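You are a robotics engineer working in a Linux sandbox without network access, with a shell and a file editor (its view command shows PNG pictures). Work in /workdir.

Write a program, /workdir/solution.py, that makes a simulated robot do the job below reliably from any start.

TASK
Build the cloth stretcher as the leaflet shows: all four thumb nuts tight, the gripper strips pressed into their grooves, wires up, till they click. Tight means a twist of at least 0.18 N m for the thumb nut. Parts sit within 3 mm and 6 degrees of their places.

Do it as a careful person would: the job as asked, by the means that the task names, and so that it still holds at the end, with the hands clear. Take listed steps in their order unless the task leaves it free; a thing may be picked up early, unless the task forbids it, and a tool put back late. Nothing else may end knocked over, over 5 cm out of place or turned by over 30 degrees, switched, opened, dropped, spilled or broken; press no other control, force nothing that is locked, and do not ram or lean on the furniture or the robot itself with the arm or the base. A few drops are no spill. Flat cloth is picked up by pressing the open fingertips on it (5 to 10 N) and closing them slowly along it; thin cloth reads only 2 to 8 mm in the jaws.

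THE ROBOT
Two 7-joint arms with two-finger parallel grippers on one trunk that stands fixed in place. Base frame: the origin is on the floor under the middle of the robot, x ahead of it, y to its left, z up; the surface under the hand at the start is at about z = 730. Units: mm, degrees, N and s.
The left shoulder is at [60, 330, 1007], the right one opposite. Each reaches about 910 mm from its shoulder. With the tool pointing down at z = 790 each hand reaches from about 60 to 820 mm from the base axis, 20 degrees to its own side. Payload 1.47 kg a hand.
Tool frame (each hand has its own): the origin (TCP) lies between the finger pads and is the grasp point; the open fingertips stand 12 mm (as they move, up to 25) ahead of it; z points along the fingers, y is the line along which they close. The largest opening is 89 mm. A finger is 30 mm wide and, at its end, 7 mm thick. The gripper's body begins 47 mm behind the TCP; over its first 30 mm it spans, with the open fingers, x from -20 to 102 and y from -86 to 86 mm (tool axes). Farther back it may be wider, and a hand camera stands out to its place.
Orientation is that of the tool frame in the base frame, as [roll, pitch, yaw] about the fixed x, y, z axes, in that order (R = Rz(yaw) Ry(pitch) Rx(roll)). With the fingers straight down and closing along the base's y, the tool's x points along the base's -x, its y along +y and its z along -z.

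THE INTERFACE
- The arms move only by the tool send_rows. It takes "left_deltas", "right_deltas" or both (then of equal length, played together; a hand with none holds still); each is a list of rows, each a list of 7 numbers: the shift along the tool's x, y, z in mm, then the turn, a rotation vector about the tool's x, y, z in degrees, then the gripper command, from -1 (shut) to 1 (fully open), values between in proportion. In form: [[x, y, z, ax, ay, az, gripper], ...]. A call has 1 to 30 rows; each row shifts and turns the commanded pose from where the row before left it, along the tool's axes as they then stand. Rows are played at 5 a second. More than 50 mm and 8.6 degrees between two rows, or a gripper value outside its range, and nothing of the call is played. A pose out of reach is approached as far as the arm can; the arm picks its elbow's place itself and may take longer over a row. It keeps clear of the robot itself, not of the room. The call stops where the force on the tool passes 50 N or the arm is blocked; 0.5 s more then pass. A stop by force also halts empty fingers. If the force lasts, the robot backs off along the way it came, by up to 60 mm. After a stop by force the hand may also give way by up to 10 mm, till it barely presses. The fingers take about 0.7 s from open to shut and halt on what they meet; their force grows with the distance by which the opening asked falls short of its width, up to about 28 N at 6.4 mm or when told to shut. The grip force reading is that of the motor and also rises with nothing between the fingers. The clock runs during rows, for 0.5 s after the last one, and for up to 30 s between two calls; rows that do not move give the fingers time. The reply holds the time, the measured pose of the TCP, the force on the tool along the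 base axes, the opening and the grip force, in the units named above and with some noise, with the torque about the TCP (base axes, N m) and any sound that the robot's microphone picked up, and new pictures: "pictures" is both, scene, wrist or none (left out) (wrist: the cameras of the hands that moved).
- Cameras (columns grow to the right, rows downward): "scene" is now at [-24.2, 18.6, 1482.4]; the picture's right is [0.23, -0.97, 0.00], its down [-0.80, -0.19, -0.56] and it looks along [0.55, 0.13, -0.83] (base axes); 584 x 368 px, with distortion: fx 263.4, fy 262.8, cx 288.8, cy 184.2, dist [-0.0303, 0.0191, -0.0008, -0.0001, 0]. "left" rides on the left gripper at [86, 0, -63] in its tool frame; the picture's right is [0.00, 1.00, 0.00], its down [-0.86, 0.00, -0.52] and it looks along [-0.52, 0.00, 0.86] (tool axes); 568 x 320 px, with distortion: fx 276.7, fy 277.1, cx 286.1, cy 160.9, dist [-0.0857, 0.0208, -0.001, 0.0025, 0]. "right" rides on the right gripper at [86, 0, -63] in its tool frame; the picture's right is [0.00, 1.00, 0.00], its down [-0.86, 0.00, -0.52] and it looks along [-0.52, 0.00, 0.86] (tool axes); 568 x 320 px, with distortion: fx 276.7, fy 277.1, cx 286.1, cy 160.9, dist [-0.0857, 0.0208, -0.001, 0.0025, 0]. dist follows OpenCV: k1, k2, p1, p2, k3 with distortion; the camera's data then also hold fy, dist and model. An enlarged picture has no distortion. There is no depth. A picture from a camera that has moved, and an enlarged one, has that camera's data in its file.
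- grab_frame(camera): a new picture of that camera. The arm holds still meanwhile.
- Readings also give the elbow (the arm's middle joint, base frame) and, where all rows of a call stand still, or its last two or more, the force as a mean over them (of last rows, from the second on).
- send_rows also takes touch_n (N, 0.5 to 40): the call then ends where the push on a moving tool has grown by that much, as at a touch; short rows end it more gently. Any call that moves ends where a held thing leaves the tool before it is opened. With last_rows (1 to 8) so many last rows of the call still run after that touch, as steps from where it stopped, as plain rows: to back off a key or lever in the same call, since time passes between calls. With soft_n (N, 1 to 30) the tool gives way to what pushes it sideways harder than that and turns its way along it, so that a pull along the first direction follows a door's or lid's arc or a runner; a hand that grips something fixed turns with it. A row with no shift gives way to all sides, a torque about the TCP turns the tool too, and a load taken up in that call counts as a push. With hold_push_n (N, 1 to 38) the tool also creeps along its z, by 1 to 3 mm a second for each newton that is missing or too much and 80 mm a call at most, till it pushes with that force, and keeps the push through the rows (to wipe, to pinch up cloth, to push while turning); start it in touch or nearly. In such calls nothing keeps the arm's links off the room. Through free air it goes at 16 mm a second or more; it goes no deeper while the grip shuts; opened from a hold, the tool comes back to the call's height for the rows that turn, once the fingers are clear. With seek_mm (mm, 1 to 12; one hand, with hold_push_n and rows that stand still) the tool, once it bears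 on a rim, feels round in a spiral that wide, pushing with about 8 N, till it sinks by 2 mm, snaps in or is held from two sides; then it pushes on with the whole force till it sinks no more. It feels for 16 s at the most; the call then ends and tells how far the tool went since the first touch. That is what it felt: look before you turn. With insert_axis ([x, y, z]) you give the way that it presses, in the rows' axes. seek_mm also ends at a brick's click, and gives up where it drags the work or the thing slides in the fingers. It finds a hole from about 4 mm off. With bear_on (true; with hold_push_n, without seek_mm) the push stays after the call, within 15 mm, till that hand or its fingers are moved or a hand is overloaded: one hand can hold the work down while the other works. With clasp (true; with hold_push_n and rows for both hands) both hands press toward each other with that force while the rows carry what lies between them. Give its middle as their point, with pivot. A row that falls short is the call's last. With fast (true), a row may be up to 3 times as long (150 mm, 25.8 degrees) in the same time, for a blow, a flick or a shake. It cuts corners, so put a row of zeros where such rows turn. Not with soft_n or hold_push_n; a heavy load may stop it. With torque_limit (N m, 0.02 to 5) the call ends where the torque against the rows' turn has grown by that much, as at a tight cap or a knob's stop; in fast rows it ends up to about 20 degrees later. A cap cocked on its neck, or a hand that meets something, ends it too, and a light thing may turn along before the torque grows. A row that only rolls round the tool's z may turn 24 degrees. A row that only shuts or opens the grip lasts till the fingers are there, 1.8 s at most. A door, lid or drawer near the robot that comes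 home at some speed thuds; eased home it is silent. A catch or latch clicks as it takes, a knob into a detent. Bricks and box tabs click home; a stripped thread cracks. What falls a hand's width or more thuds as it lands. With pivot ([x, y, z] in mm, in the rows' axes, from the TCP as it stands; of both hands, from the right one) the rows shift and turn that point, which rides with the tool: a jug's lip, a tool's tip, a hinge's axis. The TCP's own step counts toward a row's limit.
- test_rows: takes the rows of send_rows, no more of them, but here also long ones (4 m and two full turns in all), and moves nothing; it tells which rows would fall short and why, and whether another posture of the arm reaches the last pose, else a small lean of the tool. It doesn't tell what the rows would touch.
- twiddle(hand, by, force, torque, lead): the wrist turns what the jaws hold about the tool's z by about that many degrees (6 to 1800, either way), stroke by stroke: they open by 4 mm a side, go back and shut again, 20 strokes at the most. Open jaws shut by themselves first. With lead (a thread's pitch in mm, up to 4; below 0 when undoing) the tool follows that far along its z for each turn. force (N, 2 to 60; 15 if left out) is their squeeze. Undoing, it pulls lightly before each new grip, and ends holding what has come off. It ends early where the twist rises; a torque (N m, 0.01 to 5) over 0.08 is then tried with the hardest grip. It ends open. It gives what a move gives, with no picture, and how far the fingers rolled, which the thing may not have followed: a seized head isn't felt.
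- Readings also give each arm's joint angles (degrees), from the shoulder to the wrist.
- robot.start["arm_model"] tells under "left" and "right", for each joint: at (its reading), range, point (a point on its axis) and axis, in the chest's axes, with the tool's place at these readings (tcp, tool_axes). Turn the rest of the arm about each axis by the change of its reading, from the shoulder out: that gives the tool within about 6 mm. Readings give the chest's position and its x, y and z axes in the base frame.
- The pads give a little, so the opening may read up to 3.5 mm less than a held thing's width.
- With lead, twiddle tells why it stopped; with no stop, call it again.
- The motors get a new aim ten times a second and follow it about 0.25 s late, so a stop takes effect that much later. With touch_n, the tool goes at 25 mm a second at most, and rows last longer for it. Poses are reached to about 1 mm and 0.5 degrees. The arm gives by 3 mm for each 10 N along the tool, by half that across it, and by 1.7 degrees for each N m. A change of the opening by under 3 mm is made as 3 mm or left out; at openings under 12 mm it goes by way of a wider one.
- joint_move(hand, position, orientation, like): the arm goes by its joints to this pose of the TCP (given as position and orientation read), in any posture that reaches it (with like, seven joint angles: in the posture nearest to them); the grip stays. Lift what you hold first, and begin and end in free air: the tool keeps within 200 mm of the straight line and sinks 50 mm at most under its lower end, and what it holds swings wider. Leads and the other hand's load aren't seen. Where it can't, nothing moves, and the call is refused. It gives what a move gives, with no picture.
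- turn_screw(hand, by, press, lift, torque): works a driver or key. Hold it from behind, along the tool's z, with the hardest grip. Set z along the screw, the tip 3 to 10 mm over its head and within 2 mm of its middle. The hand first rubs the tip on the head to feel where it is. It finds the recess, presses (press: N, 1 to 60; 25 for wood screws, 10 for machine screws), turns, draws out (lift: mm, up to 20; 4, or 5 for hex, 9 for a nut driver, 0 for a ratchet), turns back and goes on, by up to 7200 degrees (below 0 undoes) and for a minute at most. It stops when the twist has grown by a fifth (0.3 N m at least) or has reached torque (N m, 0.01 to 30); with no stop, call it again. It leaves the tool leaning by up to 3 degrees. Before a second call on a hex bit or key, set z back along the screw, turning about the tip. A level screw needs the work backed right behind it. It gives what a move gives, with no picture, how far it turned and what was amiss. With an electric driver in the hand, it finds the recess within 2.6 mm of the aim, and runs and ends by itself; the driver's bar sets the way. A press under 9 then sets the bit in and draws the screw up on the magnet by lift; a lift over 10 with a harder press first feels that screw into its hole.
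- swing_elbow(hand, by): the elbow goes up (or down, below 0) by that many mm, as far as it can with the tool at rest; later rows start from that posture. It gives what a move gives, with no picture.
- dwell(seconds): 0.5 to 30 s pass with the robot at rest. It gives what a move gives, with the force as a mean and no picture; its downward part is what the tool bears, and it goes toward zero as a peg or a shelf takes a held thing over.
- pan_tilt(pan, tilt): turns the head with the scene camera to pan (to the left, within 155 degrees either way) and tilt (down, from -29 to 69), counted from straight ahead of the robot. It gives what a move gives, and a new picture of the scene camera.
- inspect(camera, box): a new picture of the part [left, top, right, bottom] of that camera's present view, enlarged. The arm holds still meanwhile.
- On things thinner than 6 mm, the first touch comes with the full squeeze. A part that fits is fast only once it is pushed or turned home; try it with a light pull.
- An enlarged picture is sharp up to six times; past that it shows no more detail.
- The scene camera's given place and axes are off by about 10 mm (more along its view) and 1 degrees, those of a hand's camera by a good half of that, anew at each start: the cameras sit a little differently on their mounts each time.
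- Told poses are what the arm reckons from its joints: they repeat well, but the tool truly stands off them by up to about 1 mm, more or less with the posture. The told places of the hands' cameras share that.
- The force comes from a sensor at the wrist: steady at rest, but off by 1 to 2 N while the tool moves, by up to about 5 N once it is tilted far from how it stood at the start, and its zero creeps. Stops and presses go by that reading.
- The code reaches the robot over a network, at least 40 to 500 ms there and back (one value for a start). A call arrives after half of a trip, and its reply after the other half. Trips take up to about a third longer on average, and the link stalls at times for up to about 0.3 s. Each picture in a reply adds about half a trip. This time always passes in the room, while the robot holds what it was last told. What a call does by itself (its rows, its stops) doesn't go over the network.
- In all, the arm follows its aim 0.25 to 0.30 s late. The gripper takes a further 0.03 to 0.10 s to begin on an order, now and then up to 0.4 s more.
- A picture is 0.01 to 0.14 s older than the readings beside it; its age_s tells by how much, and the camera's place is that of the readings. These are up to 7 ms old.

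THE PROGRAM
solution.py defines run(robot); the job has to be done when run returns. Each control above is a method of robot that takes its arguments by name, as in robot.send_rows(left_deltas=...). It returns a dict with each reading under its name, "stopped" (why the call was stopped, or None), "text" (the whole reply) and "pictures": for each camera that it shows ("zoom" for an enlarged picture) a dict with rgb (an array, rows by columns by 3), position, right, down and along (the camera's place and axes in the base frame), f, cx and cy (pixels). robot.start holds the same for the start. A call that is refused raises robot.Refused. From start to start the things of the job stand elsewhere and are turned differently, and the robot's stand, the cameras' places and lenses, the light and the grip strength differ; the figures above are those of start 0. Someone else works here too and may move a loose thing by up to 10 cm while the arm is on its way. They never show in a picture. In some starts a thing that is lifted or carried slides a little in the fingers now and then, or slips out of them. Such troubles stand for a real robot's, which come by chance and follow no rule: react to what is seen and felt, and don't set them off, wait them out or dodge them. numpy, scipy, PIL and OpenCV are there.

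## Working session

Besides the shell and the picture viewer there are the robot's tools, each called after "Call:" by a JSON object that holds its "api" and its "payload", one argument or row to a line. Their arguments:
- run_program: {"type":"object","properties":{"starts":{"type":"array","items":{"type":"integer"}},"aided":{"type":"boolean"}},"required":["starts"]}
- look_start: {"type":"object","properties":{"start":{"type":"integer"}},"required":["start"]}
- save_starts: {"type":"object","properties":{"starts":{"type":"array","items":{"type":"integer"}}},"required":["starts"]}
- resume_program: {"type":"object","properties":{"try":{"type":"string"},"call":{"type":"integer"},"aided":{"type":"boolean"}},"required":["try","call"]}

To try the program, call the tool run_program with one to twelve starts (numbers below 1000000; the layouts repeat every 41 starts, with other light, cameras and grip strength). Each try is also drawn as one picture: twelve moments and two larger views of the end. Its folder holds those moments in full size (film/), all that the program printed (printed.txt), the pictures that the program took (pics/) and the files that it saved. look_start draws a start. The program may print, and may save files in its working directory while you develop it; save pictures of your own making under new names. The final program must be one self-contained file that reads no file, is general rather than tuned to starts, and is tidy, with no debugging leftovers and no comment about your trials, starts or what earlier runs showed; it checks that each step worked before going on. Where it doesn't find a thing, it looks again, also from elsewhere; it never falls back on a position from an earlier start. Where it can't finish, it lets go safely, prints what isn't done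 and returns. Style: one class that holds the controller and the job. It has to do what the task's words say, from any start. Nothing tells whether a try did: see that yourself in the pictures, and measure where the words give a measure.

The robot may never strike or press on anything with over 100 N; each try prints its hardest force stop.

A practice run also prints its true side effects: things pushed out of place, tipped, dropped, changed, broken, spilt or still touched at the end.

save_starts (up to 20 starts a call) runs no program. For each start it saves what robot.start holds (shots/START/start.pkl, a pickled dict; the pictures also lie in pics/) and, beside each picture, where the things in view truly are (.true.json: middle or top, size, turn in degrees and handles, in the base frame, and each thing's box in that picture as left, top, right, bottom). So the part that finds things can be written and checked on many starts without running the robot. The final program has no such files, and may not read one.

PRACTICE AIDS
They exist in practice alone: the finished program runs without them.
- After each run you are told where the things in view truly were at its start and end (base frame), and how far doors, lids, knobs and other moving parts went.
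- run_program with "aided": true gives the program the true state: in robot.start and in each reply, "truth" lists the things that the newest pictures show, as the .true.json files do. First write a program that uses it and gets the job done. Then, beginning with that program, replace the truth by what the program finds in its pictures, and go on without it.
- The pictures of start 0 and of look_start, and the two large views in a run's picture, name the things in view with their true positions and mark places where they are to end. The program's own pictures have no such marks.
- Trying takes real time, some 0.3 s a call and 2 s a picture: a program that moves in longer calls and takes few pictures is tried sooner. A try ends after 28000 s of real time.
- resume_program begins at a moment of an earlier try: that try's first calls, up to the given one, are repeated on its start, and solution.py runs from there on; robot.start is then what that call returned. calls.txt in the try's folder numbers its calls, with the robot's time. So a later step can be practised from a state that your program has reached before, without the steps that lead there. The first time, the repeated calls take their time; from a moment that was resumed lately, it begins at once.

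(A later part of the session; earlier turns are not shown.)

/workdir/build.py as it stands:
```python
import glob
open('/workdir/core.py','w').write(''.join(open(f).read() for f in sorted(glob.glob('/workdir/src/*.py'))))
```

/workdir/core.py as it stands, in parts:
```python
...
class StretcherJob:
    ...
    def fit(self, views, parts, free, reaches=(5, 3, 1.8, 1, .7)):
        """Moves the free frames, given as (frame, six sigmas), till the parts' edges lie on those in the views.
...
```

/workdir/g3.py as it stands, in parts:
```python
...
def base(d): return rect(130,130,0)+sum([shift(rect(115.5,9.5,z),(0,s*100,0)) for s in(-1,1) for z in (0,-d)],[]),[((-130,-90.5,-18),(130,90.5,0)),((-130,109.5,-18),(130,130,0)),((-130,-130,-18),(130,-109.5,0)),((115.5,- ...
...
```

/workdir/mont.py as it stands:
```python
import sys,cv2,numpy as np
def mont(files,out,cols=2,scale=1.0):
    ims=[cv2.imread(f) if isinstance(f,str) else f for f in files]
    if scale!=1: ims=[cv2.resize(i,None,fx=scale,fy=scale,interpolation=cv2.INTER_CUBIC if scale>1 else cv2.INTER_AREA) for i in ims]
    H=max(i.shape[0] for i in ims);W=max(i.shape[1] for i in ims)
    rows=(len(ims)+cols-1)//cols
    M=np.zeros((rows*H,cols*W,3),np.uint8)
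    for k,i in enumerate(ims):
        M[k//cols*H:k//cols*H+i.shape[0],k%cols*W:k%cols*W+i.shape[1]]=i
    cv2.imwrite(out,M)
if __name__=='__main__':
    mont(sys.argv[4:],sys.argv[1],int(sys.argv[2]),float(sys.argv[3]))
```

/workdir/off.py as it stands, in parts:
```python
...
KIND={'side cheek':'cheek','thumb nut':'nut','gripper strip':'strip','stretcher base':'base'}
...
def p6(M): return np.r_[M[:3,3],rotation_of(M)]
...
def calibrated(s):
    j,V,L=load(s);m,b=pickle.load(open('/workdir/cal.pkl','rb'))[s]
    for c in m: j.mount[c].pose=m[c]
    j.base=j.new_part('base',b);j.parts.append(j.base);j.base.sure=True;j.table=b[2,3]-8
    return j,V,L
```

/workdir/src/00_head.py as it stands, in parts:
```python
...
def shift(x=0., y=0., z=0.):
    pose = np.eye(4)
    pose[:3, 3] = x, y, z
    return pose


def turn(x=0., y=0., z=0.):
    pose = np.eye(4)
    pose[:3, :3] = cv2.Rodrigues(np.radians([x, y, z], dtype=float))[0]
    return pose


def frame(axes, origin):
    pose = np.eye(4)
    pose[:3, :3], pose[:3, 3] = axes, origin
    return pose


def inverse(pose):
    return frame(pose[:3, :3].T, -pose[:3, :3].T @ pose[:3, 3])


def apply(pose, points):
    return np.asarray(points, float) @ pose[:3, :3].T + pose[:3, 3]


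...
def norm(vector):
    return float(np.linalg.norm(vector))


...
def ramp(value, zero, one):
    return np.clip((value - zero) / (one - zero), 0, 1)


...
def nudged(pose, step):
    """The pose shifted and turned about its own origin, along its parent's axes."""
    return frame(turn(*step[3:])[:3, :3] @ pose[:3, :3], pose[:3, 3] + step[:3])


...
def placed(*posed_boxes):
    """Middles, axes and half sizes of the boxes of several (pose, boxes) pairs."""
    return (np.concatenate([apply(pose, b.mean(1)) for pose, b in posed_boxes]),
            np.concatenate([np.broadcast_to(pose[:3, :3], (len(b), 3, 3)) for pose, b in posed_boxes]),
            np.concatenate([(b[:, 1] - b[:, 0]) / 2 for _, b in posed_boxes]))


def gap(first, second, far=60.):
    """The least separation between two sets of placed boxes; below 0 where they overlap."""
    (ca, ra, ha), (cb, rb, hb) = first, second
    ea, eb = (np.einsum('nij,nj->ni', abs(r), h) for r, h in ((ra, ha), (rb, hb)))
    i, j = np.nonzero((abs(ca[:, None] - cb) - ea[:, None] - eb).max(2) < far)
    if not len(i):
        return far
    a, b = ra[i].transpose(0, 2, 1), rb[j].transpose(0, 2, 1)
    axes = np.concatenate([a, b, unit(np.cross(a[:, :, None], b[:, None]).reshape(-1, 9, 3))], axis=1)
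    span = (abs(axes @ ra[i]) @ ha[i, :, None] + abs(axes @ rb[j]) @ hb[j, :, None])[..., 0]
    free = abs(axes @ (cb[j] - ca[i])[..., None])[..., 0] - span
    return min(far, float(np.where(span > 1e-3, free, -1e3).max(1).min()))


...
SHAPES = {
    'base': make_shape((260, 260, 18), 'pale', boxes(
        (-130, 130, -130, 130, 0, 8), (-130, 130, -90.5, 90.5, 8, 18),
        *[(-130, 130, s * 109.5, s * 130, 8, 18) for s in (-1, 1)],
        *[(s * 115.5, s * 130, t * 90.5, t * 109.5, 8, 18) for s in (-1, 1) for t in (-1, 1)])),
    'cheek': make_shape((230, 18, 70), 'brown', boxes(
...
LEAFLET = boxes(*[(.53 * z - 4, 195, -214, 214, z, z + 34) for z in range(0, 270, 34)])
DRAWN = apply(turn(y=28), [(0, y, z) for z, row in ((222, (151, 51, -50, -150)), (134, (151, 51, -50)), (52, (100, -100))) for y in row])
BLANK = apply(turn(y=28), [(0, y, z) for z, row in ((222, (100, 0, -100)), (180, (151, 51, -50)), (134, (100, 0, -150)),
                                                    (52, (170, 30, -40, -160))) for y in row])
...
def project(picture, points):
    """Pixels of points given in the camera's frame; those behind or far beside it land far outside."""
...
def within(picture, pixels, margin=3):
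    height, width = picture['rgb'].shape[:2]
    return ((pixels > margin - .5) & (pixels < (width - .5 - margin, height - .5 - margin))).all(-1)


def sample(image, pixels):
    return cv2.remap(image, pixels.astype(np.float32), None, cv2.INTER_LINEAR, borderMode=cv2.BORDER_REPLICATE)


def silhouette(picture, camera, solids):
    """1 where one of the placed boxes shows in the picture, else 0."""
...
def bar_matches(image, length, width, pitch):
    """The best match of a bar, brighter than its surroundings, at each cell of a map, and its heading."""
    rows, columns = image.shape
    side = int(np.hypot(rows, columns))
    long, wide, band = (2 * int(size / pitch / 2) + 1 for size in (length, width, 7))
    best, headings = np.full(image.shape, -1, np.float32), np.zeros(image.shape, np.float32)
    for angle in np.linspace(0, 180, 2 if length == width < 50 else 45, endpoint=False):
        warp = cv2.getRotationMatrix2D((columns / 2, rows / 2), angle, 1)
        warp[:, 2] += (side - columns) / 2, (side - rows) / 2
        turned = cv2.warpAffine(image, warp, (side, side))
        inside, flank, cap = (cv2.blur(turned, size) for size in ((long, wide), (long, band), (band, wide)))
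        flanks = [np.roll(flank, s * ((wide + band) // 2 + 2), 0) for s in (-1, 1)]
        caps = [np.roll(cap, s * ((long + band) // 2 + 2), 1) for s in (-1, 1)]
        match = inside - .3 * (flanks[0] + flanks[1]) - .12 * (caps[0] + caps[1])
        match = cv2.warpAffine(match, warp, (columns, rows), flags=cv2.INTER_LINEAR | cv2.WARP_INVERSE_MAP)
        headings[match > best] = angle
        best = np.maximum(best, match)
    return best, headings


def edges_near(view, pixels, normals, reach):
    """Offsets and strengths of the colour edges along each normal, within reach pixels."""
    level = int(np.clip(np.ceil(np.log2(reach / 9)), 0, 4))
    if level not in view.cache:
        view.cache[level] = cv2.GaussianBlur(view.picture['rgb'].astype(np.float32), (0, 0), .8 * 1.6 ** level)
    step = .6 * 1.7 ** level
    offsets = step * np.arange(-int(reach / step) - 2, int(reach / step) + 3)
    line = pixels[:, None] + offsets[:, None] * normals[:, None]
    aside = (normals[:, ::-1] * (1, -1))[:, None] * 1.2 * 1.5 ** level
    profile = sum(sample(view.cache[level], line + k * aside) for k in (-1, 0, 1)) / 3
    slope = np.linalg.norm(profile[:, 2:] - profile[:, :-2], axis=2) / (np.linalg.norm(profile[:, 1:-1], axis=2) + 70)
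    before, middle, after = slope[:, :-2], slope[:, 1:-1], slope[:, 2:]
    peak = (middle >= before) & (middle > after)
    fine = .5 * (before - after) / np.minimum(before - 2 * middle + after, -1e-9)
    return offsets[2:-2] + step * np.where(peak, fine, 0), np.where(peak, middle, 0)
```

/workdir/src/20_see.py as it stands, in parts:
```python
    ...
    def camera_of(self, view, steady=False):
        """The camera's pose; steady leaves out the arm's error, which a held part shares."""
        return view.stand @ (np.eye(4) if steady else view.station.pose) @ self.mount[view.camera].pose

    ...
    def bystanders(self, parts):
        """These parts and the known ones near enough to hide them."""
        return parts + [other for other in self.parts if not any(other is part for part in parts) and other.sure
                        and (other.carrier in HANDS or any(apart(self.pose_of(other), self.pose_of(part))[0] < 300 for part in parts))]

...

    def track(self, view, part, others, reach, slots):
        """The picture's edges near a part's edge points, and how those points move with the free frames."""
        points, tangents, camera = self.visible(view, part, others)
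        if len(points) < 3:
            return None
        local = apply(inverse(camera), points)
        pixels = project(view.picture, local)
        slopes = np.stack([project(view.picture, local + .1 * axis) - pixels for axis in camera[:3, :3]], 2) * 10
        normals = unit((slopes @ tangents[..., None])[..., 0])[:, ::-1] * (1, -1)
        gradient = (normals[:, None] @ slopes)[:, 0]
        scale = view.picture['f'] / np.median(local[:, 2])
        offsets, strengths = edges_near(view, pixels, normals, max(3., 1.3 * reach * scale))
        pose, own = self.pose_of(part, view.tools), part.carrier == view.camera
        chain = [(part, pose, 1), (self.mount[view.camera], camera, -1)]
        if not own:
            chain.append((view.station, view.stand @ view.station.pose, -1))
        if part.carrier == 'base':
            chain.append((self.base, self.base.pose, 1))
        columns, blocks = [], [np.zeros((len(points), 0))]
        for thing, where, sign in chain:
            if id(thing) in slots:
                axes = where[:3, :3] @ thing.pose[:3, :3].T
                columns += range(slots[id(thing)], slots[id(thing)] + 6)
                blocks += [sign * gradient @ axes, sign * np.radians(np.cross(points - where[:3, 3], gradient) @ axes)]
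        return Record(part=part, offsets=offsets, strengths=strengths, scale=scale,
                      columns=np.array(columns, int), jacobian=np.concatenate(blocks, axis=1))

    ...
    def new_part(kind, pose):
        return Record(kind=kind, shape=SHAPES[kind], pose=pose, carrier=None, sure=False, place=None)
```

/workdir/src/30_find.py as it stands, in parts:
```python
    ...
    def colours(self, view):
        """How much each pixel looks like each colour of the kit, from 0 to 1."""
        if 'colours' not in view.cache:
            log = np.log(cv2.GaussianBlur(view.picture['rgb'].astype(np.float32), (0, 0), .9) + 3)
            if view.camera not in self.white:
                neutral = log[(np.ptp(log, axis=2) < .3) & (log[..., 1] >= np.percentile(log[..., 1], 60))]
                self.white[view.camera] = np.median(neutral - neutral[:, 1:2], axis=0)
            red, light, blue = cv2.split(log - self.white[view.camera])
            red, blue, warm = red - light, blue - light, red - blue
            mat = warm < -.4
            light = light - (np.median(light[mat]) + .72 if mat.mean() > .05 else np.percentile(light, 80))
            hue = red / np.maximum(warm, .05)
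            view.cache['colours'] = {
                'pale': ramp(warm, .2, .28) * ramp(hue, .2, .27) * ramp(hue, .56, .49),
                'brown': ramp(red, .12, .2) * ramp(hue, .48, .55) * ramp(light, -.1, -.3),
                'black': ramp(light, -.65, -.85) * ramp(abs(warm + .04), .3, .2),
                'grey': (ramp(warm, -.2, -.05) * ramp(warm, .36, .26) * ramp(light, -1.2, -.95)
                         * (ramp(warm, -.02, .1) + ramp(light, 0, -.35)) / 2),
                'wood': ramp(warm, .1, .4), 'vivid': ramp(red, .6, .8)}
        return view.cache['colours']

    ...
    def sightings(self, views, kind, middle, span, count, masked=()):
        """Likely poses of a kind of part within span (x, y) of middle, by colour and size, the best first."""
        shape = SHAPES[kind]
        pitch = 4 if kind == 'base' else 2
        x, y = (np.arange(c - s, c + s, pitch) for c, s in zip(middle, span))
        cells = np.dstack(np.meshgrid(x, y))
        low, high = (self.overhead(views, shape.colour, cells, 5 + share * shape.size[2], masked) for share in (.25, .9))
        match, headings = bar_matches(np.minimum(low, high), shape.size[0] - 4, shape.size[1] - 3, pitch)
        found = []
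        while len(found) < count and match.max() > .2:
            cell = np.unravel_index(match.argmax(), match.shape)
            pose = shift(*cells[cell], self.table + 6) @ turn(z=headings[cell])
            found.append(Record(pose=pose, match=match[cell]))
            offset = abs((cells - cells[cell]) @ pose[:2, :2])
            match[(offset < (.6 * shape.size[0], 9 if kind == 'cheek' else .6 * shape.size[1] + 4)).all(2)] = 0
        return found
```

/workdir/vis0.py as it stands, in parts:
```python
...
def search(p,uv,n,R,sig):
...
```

View /workdir/v/a.png

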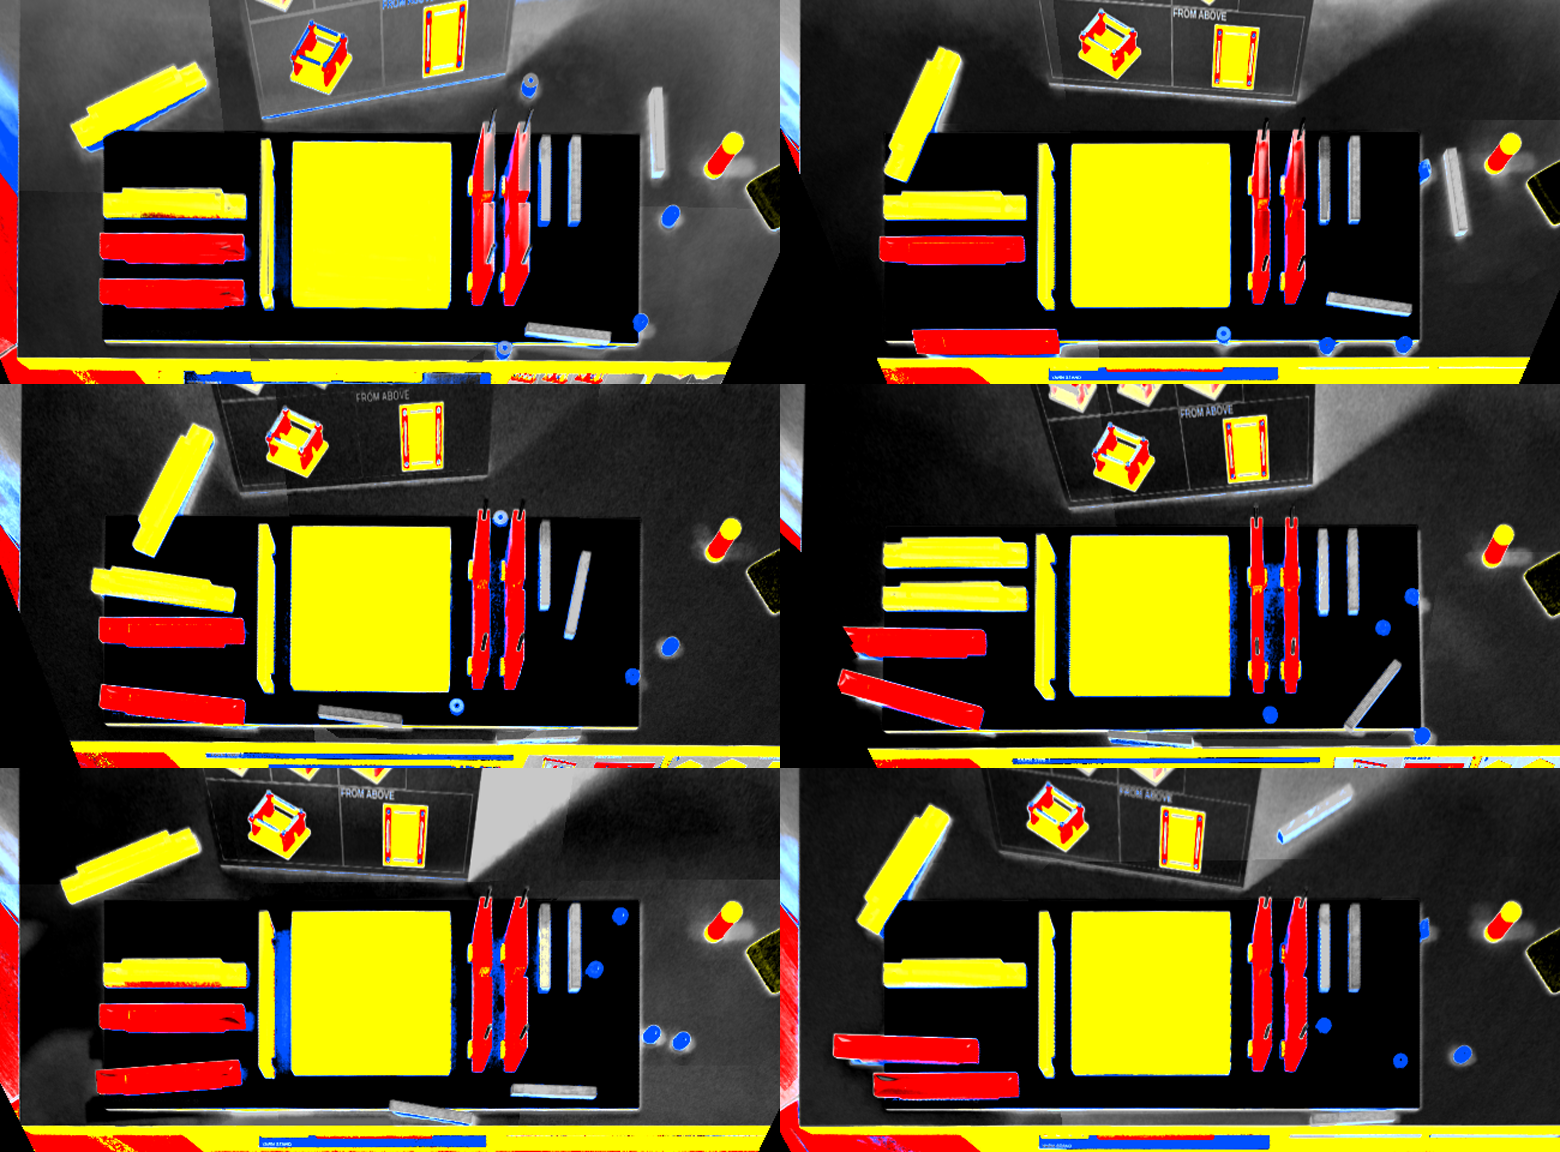

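```bash
cd /workdir; python - <<'E'
s=open('src/30_find.py').read()
a=s.index("                'black':");b=s.index("                'wood'")
s=s[:a]+"""                'black': ramp(light, -.3, -.9) * ramp(warm, -.3, -.2) * ramp(warm, .3, .2),
                'grey': ramp(warm, -.2, -.05) * ramp(warm, .4, .3) * (.2 + ramp(warm, -.05, .25) + 1.3 * ramp(light, .1, -.9)),
"""+s[b:]
s=s.replace("np.minimum(low, high), shape.size[0] - 4","(np.minimum(low, high) * 2 + low + high) / 4, shape.size[0] - 4")
s+='''
    def ground(self, point):
        """The height of the mat or the table under a point."""
        on_mat = (abs(apply(inverse(self.mat.pose), point)[:2]) < self.mat.shape.size[:2] / 2).all()
        return self.table + 8 * on_mat

    def rested(self, kind, spot, roll):
        """A part that lies at a spot, rolled about its length."""
        part = self.new_part(kind, spot @ turn(x=roll) @ shift(*-SHAPES[kind].middle))
        part.pose[2, 3] += self.ground(spot[:3, 3]) - lowest(part.pose, part.shape.bulk)
        return part

    def tint(self, views, part):
        """How far the part's place in the views has the part's colour."""
        values = []
        for view in views:
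            mask = silhouette(view.picture, self.camera_of(view), placed((part.pose, part.shape.solid)))
            values.append(self.colours(view)[part.shape.colour][mask > 0])
        values = np.concatenate(values)
        return float(values.clip(0, 1).mean()) if len(values) else 0.

    def showing(self, views, point, room):
        """The views that may show something within room of the point."""
        local = [apply(inverse(self.camera_of(view)), point) for view in views]
        return [view for view, p in zip(views, local)
                if within(view.picture, project(view.picture, p), -room * view.picture['f'] / max(p[2], 1))]

    def candidates(self, views, kind, spots, rolls, reaches=(6, 4, 2.5, 1.5, 1)):
        """Parts fitted at each spot in each roll, with scores from 0 to 1."""
        found = []
        for spot, roll in itertools.product(spots, rolls):
            part = self.rested(kind, spot.pose, roll)
            near = self.showing(views, spot.pose[:3, 3], part.shape.size[0] / 2)
            lean = 15 if kind == 'nut' else 4
            part.fit = self.fit(near, [part], [(part, (6, 6, 2.5, lean, lean, 4))], reaches)[0]
            part.tint, part.match, part.roll = self.tint(near, part), spot.match, roll
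            part.score = part.fit.share * ramp(part.tint, .2, .6) * ramp(part.fit.count, 10, 30)
            found.append(part)
        return found

    def find_leaflet(self, view):
        """Finds the leaflet behind the mat by the pattern of its drawings, as something to keep clear of."""
        wood = cv2.GaussianBlur(self.colours(view)['wood'], (0, 0), 2.5)
        x, y = np.meshgrid(np.arange(120, 380, 3.), np.arange(-200, 200, 3.))
        feet = apply(self.mat.pose, np.c_[x.ravel(), y.ravel(), 0 * x.ravel()])
        options = []
        for angle in range(-30, 31, 2):
            axes = (self.mat.pose @ turn(z=angle))[:3, :3]
            drawn, blank = (sample(wood, project(view.picture, apply(inverse(self.camera_of(view)), feet[:, None] + spots @ axes.T)))
                            for spots in (DRAWN, BLANK))
            match = drawn.mean(1) - blank.mean(1)
            options.append((match.max(), angle, frame(axes, feet[match.argmax()])))
        match, _, pose = max(options)
        return Record(pose=pose, boxes=LEAFLET, ground=False, match=match) if match > .15 else None
'''
open('src/30_find.py','w').write(s)
s=open('src/00_head.py').read()
s=s.replace('''def gap(first''','''def lowest(pose, spans):
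    middle, axes, half = placed((pose, spans))
    return float((middle[:, 2] - (abs(axes[:, 2]) * half).sum(1)).min())


def gap(first''')
s=s.replace("match = inside - .3 * (flanks[0] + flanks[1]) - .12 * (caps[0] + caps[1])","match = inside - .25 * (flanks[0] + flanks[1]) - .2 * (caps[0] + caps[1])")
open('src/00_head.py','w').write(s)
E
python build.py
cat >> off.py <<'E'
def scene_cal(j,V):
    b=j.base;B=b.pose;j.mount['scene'].pose=np.eye(4);j.colours(V[0]);S=[v for v in V if v.tag=='scenez']
    f=j.sightings(V[:1],'base',(550,0),(450,650),1);d=B[:3,3]-f[0].pose[:3,3];d[2]=0
    free=[(j.mount['scene'],(10,10,15,1,1,1))];best=None
    for k in((0,0,0),(6,0,0),(-6,0,0),(0,6,0),(0,-6,0)):
        j.mount['scene'].pose=inverse(S[0].stand)@shift(*(d+k))@S[0].stand
        r=j.fit(S,[b],free,(8,5,3,2,1))[0]
        if best is None or r.evidence>best[0]: best=r.evidence,j.mount['scene'].pose
    j.mount['scene'].pose=best[1];m=j.mat=j.new_part('mat',B@shift(-10,0,-8))
    r=j.fit(S,[b,m],free+[(m,(5,5,.5,.05,.05,1))],(12,8,5,3,2,1))
    return S
E
cat > t2.py <<'E'
from off import *
cal={}
for s in (2,5,7,9,11,14,18):
    j,V,L=calibrated(s);t0=time.time();S=scene_cal(j,V);B=j.base.pose
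    cal[s]=({c:m.pose for c,m in j.mount.items()},B)
    lf=j.find_leaflet(V[0]);t=[t for t in L['seen'] if 'leaf' in t['name']]
    print(s,'leaflet',round(lf.match,2),p6(inverse(shift(*t[0]['centre'][:2],j.table)@turn(z=t[0]['yaw']+90)@shift(-96.5))@lf.pose) if t else '',round(time.time()-t0,1))
    for kind,n,rolls in(('cheek',8,(0,)),('brace',6,(0,)),('cross rail',6,(0,)),('side rail',6,(0,)),('nut',12,(0,)),('strip',16,(0,90))):
        masked=[(lf.pose,LEAFLET),(B,j.base.shape.solid)]
        sp=j.sightings(S,kind,B[:2,3]+(70,-30),(300,650),n,masked)
        C=j.candidates(S,kind,sp,rolls)
        T=[np.array(t['centre']) for t in L['truth'] if KIND.get(t['name'],t['name'])==kind]
        good={};bad=[]
        for c in C:
            m=apply(c.pose,c.shape.middle+(0,0,15*(kind=='cheek')))+(0,0,730-j.table);d=[norm((m-t)[:2]) for t in T];k=int(np.argmin(d))
            if d[k]<12:
                if k not in good or c.score>good[k][0]: good[k]=(c.score,c.tint,c.match,d[k])
            elif d[k]>40: bad.append((c.score,c.tint,c.match,*(m-B[:3,3])[:2]))
        print('  ',kind,len(good),len(T),*['%.2f/%.2f/%.2f/%.0f'%g for g in good.values()],'| BAD',*['%.2f/%.2f/%.2f@%.0f,%.0f'%g for g in sorted(bad)[::-1][:2]])
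    print(round(time.time()-t0,1))
pickle.dump(cal,open('cal.pkl','wb'))
E
python t2.py | sed 's/0\././g'
```

```text
2 leaflet .59  1.1
   cheek 2 2 .65/.80/.70/8 .72/.83/.69/10 | BAD .41/.61/.31@111,569 .39/.75/.72@-153,317
   brace 1 1 .98/.84/.75/1 | BAD .41/.80/.66@49,321 .40/.78/.39@197,345
   cross rail 2 2 .93/.86/.80/1 .53/.84/.79/3 | BAD .29/.64/.29@138,382 .21/.62/.59@16,176
   side rail 2 2 .94/.96/.87/1 .94/.94/.81/0 | BAD .32/.55/.49@-10,-180 .28/.61/.32@-92,370
   nut 4 4 .54/.87/.85/6 .52/.96/.81/5 .73/.86/.77/5 .75/.81/.75/1 | BAD .25/.90/.66@176,604 .20/.47/.39@158,598
   strip 4 4 .93/.93/1.25/1 1.00/.92/1.01/2 .86/.93/1.01/2 .71/.94/.75/2 | BAD .61/.82/.82@47,318 .35/.96/1.03@231,607
6.1
5 leaflet .66 [-6.98  .02 -.19  .   -.01 -1.37] .9
   cheek 1 2 .40/.63/.55/11 | BAD .31/.56/.58@-100,313 .27/.56/.59@-134,313
   brace 1 1 .98/.72/.63/2 | BAD .49/.68/.69@29,326 .31/.68/.39@203,396
   cross rail 2 2 .56/.83/.80/3 .95/.77/.77/4 | BAD .26/.46/.38@18,173 .21/.45/.26@-222,467
   side rail 2 2 .60/.93/.82/5 .89/.94/.81/4 | BAD .52/.77/.68@-13,-242 .36/.63/.64@-14,-187
   nut 4 4 .54/.94/.84/7 .83/.79/.77/5 .41/.48/.65/7 .49/.65/.56/11 | BAD .34/.88/.66@92,604 .22/.92/.57@180,604
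   strip 3 4 .96/.92/1.24/1 .95/.92/1.03/1 .96/.92/.98/2 | BAD .56/.84/.86@130,-254 .54/.91/.83@-66,176
6.5
7 leaflet .75  1.0
   cheek 2 2 .64/.81/.65/5 .78/.81/.62/4 | BAD .32/.63/.32@-196,253 .30/.59/.69@-60,307
   brace 1 1 .99/.86/.76/1 | BAD .38/.73/.65@177,374 .38/.84/.67@27,324
   cross rail 2 2 .94/.88/.83/1 .43/.87/.81/5 | BAD .39/.64/.31@-222,-510 .35/.56/.55@-17,174
   side rail 2 2 .52/.91/.88/4 .94/.94/.81/0 | BAD .48/.69/.68@-10,-240 .30/.62/.59@-9,-183
   nut 4 4 .88/.99/.86/1 .58/.96/.85/3 .64/.93/.84/5 .52/.66/.70/6 | BAD .19/.96/.59@229,606 .17/1.00/.57@181,610
   strip 3 4 .89/.92/1.13/1 .99/.88/1.00/1 .98/.90/.98/1 | BAD .47/.75/.85@125,-187 .43/.96/1.11@216,606
5.3
9 leaflet .64 [-7.83 -6.22 -.87 -.03  .1  -.44] .8
   cheek 2 2 .69/.88/.68/8 .71/.89/.66/9 | BAD .42/.68/.75@-178,302 .31/.59/.56@-60,308
   brace 1 1 .98/.87/.73/2 | BAD .46/.69/.64@192,325 .43/.84/.66@25,342
   cross rail 2 2 .98/.90/.80/3 .42/.81/.79/2 | BAD .36/.54/.55@-24,174 .32/.56/.28@-227,384
   side rail 2 2 .97/.96/.84/4 .50/.91/.79/6 | BAD .44/.74/.65@-14,-238 .42/.66/.58@-11,-183
   nut 4 4 .45/.81/.86/10 .82/.91/.80/1 .72/.80/.75/2 .42/.61/.50/4 | BAD .34/1.00/.56@207,608 .34/.92/.60@143,604
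   strip 4 4 .95/.97/1.24/3 .78/.93/1.18/3 .46/.65/.79/11 .96/.91/.74/1 | BAD .72/.73/.93@25,346 .53/.72/.93@23,347
5.1
11 leaflet .61  .8
   cheek 2 2 .78/.90/.68/8 .84/.88/.66/9 | BAD .58/.64/.33@120,-178 .37/.73/.33@-148,384
   brace 1 1 .98/.86/.71/1 | BAD .50/.76/.65@100,326 .43/.73/.67@27,323
   cross rail 2 2 .98/.81/.78/1 .96/.87/.78/1 | BAD .38/.64/.31@90,217 .36/.62/.35@72,350
   side rail 2 2 .67/.92/.84/1 .98/.95/.82/1 | BAD .41/.61/.52@-12,-232 .34/.55/.47@-11,-180
   nut 4 4 .59/.97/.87/3 .82/.95/.86/2 .72/.81/.75/4 .68/.80/.74/3 | BAD .74/.60/.40@18,-288 .45/.54/.38@80,-287
   strip 4 4 .97/.95/1.55/1 .87/.91/1.05/1 .57/.70/.96/9 .81/.90/.86/7 | BAD .60/.60/.73@96,277 .53/.58/.73@96,278
5.1
14 leaflet .63 [-4.55  1.96 -.35 -.05 -.05 -1.01] .8
   cheek 2 2 .59/.85/.63/8 .56/.87/.62/7 | BAD .35/.76/.43@-6,590 .33/.69/.74@-154,313
   brace 1 1 .95/.88/.76/2 | BAD .46/.71/.68@204,402 .43/.67/.32@-225,-537
   cross rail 2 2 .57/.86/.81/6 .60/.77/.78/4 | BAD .39/.59/.54@-16,175 .37/.64/.29@-222,-546
   side rail 2 2 .59/.92/.83/3 .98/.95/.79/2 | BAD .55/.78/.68@-8,-186 .48/.79/.73@-9,-239
   nut 4 4 .60/.93/.86/2 .52/.87/.83/6 .80/.89/.80/5 .72/.90/.72/6 | BAD .43/.93/.56@3,147 .39/.91/.55@41,147
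   strip 4 4 .99/.94/1.50/2 1.00/.93/1.28/2 .99/.90/1.14/2 .55/.92/.86/5 | BAD .50/.98/.90@298,-183 .44/.99/.93@214,606
5.3
18 leaflet .55 [-5.61  .58 -.93 -.11  .11 -1.01] .9
   cheek 2 2 .76/.88/.65/3 .60/.85/.64/8 | BAD .40/.70/.71@-109,378 .39/.95/.54@-116,610
   brace 1 1 .95/.84/.78/0 | BAD .53/.77/.67@206,405 .42/.80/.70@28,325
   cross rail 2 2 .92/.83/.82/1 .58/.81/.81/5 | BAD .34/.58/.53@21,175 .28/.52/.27@-220,-561
   side rail 2 2 .98/.92/.86/0 .95/.92/.83/0 | BAD .57/.76/.67@-6,-186 .38/.81/.71@-8,-240
   nut 4 4 .74/.97/.85/1 .79/.83/.75/3 .75/.73/.65/3 .47/.60/.58/3 | BAD .43/.57/.41@265,-219 .41/.58/.41@138,602
   strip 2 4 .99/.89/1.31/1 .98/.90/.93/1 | BAD .55/.98/1.28@-116,608 .48/.98/1.28@-116,606
5.5
```

```bash
cd /workdir; python - <<'E'
s=open('src/20_see.py').read()
s=s.replace('''    def track(self, view''','''    def search(self, views, part, thing, sigma, reach):
        """Tries many steps of one frame within reach mm and takes the one that puts the part on the most edges."""
        others = self.bystanders([part])
        tracks = [track for view in views if (track := self.track(view, part, others, reach, {id(thing): 0}))]
        if not tracks:
            return
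        chance, sigma = np.random.default_rng(0), np.array(sigma, np.float32)
        best = np.zeros((1, 6), np.float32)
        for spread, blur in ((1, .25), (.35, .15), (.12, .08)):
            steps = np.repeat(best, 1500 // len(best), 0)
            steps = np.r_[best, steps + spread * sigma * chance.standard_normal(steps.shape, np.float32)]
            score = -.006 * ((steps / sigma) ** 2).sum(1) * sum(len(track.strengths) for track in tracks)
            for track in tracks:
                width = max(blur * reach * track.scale / track.pitch, 1)
                profile = cv2.GaussianBlur(ramp(track.strengths, .005, .07).astype(np.float32) ** .7, (0, 1), width,
                                           borderType=cv2.BORDER_CONSTANT) * (2.5 * width)
                across = track.jacobian.astype(np.float32) @ steps.T / track.pitch + (profile.shape[1] - 1) / 2
                down = np.repeat(np.arange(len(profile), dtype=np.float32)[:, None], len(steps), 1)
                score += np.tanh(cv2.remap(profile, across.astype(np.float32), down, cv2.INTER_LINEAR)).sum(0)
            best = steps[np.argsort(-score)[:30]]
        thing.pose = nudged(thing.pose, best[0].astype(float))

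    def track(self, view''')
s=s.replace("offsets, strengths = edges_near(","offsets, strengths, pitch = edges_near(").replace("strengths=strengths, scale=scale,","strengths=strengths, scale=scale, pitch=pitch,")
open('src/20_see.py','w').write(s)
s=open('src/00_head.py').read()
s=s.replace("np.where(peak, middle, 0)\n","np.where(peak, middle, 0), step\n").replace("np.log2(reach / 9)","np.log2(reach / 16)")
open('src/00_head.py','w').write(s)
s=open('src/30_find.py').read()
s=s.replace("spots, rolls, reaches=(6, 4, 2.5, 1.5, 1)):","spots, rolls):")
s=s.replace("""            lean = 15 if kind == 'nut' else 4
            part.fit = self.fit(near, [part], [(part, (6, 6, 2.5, lean, lean, 4))], reaches)[0]
""","""            pitch = np.degrees(8 / part.shape.size[0]) / 2
            self.search(near, part, part, (5, 5, 2.5, pitch, pitch, 2 * pitch), 13)
            part.fit = self.fit(near, [part], [(part, (3, 3, 2, 6, 6, 3))], (2.5, 1.8, 1.2, 1))[0]
""")
open('src/30_find.py','w').write(s)
E
sed -i 's/B\[:2,3\]+(70,-30),(300,650)/B[:2,3]+(70,-50),(300,630)/' t2.py
python build.py; python t2.py | sed 's/0\././g'
```

```text
2 leaflet .55  1.3
   cheek 2 2 .57/.77/.76/10 .68/.77/.75/9 | BAD .33/.76/.70@-149,304 .29/.59/.58@-63,288
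   brace 1 1 .70/.76/.77/10 | BAD .52/.65/.37@-232,-552 .52/.79/.37@-230,175
   cross rail 0 2 | BAD .40/.53/.59@-20,156 .15/.43/.32@-223,-561
   side rail 1 2 .56/.89/.91/11 | BAD .30/.56/.55@-17,-235 .28/.63/.33@-76,309
   nut 2 4 .66/.98/.82/7 .70/.74/.70/8 | BAD .38/1.00/.73@26,576 .36/.74/.51@13,559
   strip 2 4 .90/.88/1.02/3 .71/.94/.77/11 | BAD .63/.79/.80@38,300 .51/.96/.71@-87,579
7.7
5 leaflet .66 [-6.98  .05 -.2   .   -.01 -1.37] 1.0
   cheek 1 2 .96/.72/.55/1 | BAD .42/.59/.60@-137,321 .34/.56/.58@-90,311
   brace 1 1 .98/.72/.63/2 | BAD .54/.68/.70@29,329 .48/.72/.66@197,391
   cross rail 2 2 .96/.93/.79/7 .95/.77/.77/4 | BAD .29/.46/.38@19,175 .18/.45/.26@-223,459
   side rail 2 2 .97/.94/.82/4 .95/.94/.81/4 | BAD .49/.77/.68@-14,-242 .33/.62/.36@-16,-212
   nut 4 4 .75/.99/.84/4 .82/.79/.76/6 .55/.49/.65/2 .71/.70/.55/4 | BAD .17/.39/.41@27,-218 .16/.38/.33@-29,-232
   strip 3 4 .96/.92/1.24/2 .95/.91/1.03/2 .95/.92/.98/2 | BAD .81/.91/.65@79,177 .68/.92/.65@75,176
7.9
7 leaflet .75  1.2
   cheek 2 2 .92/.82/.65/1 .97/.83/.62/1 | BAD .48/.73/.76@-206,256 .46/.67/.69@-51,306
   brace 1 1 .98/.86/.76/1 | BAD .49/.81/.65@188,373 .44/.90/.33@-233,-502
   cross rail 2 2 .95/.88/.83/1 .75/.93/.81/4 | BAD .48/.57/.55@-17,167 .37/.77/.31@-228,-511
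   side rail 2 2 .58/.93/.88/3 .97/.95/.82/0 | BAD .51/.65/.59@-11,-186 .35/.65/.68@-13,-239
   nut 4 4 .81/.96/.85/2 .64/.97/.85/4 .62/.95/.83/4 .38/.79/.70/4 | BAD .16/.37/.25@180,356 .11/.32/.37@105,-223
   strip 4 4 .89/.92/1.12/1 .99/.89/1.00/1 .98/.90/.98/1 .97/1.00/.53/1 | BAD .53/.74/.83@-203,80 .50/.59/.75@125,-237
7.5
9 leaflet .64 [-7.84 -6.22 -.87 -.03  .1  -.44] 1.0
   cheek 2 2 .96/.89/.68/2 .96/.89/.66/2 | BAD .40/.66/.75@-176,304 .35/.57/.56@-64,308
   brace 1 1 .98/.87/.73/3 | BAD .53/.81/.66@21,341 .52/.72/.63@198,322
   cross rail 2 2 .98/.90/.80/3 .83/.91/.79/9 | BAD .43/.54/.55@-20,167 .38/.57/.32@99,363
   side rail 2 2 .98/.96/.84/3 .98/.95/.79/2 | BAD .62/.67/.58@-18,-186 .46/.72/.65@-14,-242
   nut 4 4 .77/.99/.86/5 .79/.92/.80/1 .75/.74/.75/3 .70/.59/.49/2 | BAD .30/.39/.30@13,-285 .20/.34/.34@82,-224
   strip 4 4 .95/.93/1.24/2 .78/.93/1.18/4 .90/.95/.79/3 .96/.91/.74/1 | BAD .80/.72/.93@24,340 .56/.75/.47@305,256
7.5
11 leaflet .61  1.0
   cheek 2 2 .92/.91/.68/2 .95/.88/.66/2 | BAD .63/.65/.33@116,-178 .42/.67/.69@-167,355
   brace 1 1 .98/.86/.71/1 | BAD .52/.77/.65@102,321 .38/.72/.68@28,323
   cross rail 2 2 .98/.81/.78/1 .97/.87/.78/1 | BAD .41/.64/.31@90,214 .38/.66/.63@18,181
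   side rail 2 2 .98/.94/.84/1 .97/.94/.82/2 | BAD .40/.59/.52@-15,-236 .33/.54/.47@-15,-177
   nut 4 4 .73/1.00/.87/1 .78/.97/.86/1 .77/.78/.76/2 .75/.76/.74/1 | BAD .66/.59/.40@19,-288 .50/.57/.37@60,-289
   strip 4 4 .99/.95/1.55/1 .88/.91/1.05/1 .98/.96/.96/1 .96/.93/.86/1 | BAD .73/.61/.73@99,276 .58/.64/.59@24,377
7.1
14 leaflet .63 [-4.56  1.97 -.34 -.05 -.05 -1.01] .9
   cheek 2 2 .94/.92/.39/2 .98/.91/.36/2 | BAD .42/.69/.74@-160,309 .39/.60/.71@-50,305
   brace 1 1 .95/.88/.76/2 | BAD .52/.78/.68@211,410 .45/.94/.33@-233,-537
   cross rail 2 2 .99/.92/.82/1 .92/.79/.79/2 | BAD .46/.75/.29@-227,-546 .46/.56/.54@-20,177
   side rail 2 2 .98/.96/.83/2 .98/.95/.79/1 | BAD .58/.71/.68@-11,-188 .47/.79/.73@-11,-239
   nut 4 4 .76/.99/.87/1 .57/.95/.83/3 .69/.85/.80/3 .76/.82/.73/5 | BAD .45/.93/.56@5,145 .44/.91/.55@42,145
   strip 4 4 .99/.94/1.50/2 1.00/.93/1.30/2 .99/.90/1.14/2 .88/.99/.85/0 | BAD .68/.76/.59@-207,168 .52/.97/.90@301,-182
6.9
18 leaflet .55 [-5.61  .59 -.93 -.11  .11 -1.01] .9
   cheek 2 2 .98/.91/.65/1 .94/.90/.36/1 | BAD .42/.63/.72@-117,374 .39/.70/.73@-163,324
   brace 1 1 .95/.84/.78/1 | BAD .57/.76/.33@-232,-553 .55/.77/.67@210,403
   cross rail 2 2 .92/.83/.83/1 .82/.92/.81/2 | BAD .43/.71/.27@-231,-561 .36/.58/.53@20,176
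   side rail 2 2 .98/.92/.86/1 .95/.92/.82/1 | BAD .55/.69/.67@-11,-189 .51/.78/.71@-11,-238
   nut 4 4 .77/.98/.86/1 .75/.77/.75/2 .72/.69/.65/2 .47/.65/.59/6 | BAD .58/.67/.41@270,-225 .46/.54/.36@339,-324
   strip 3 4 .99/.91/1.31/1 .98/.90/.93/1 .97/1.00/.63/1 | BAD .67/.65/.66@24,377 .61/.73/.63@304,-171
6.9
```

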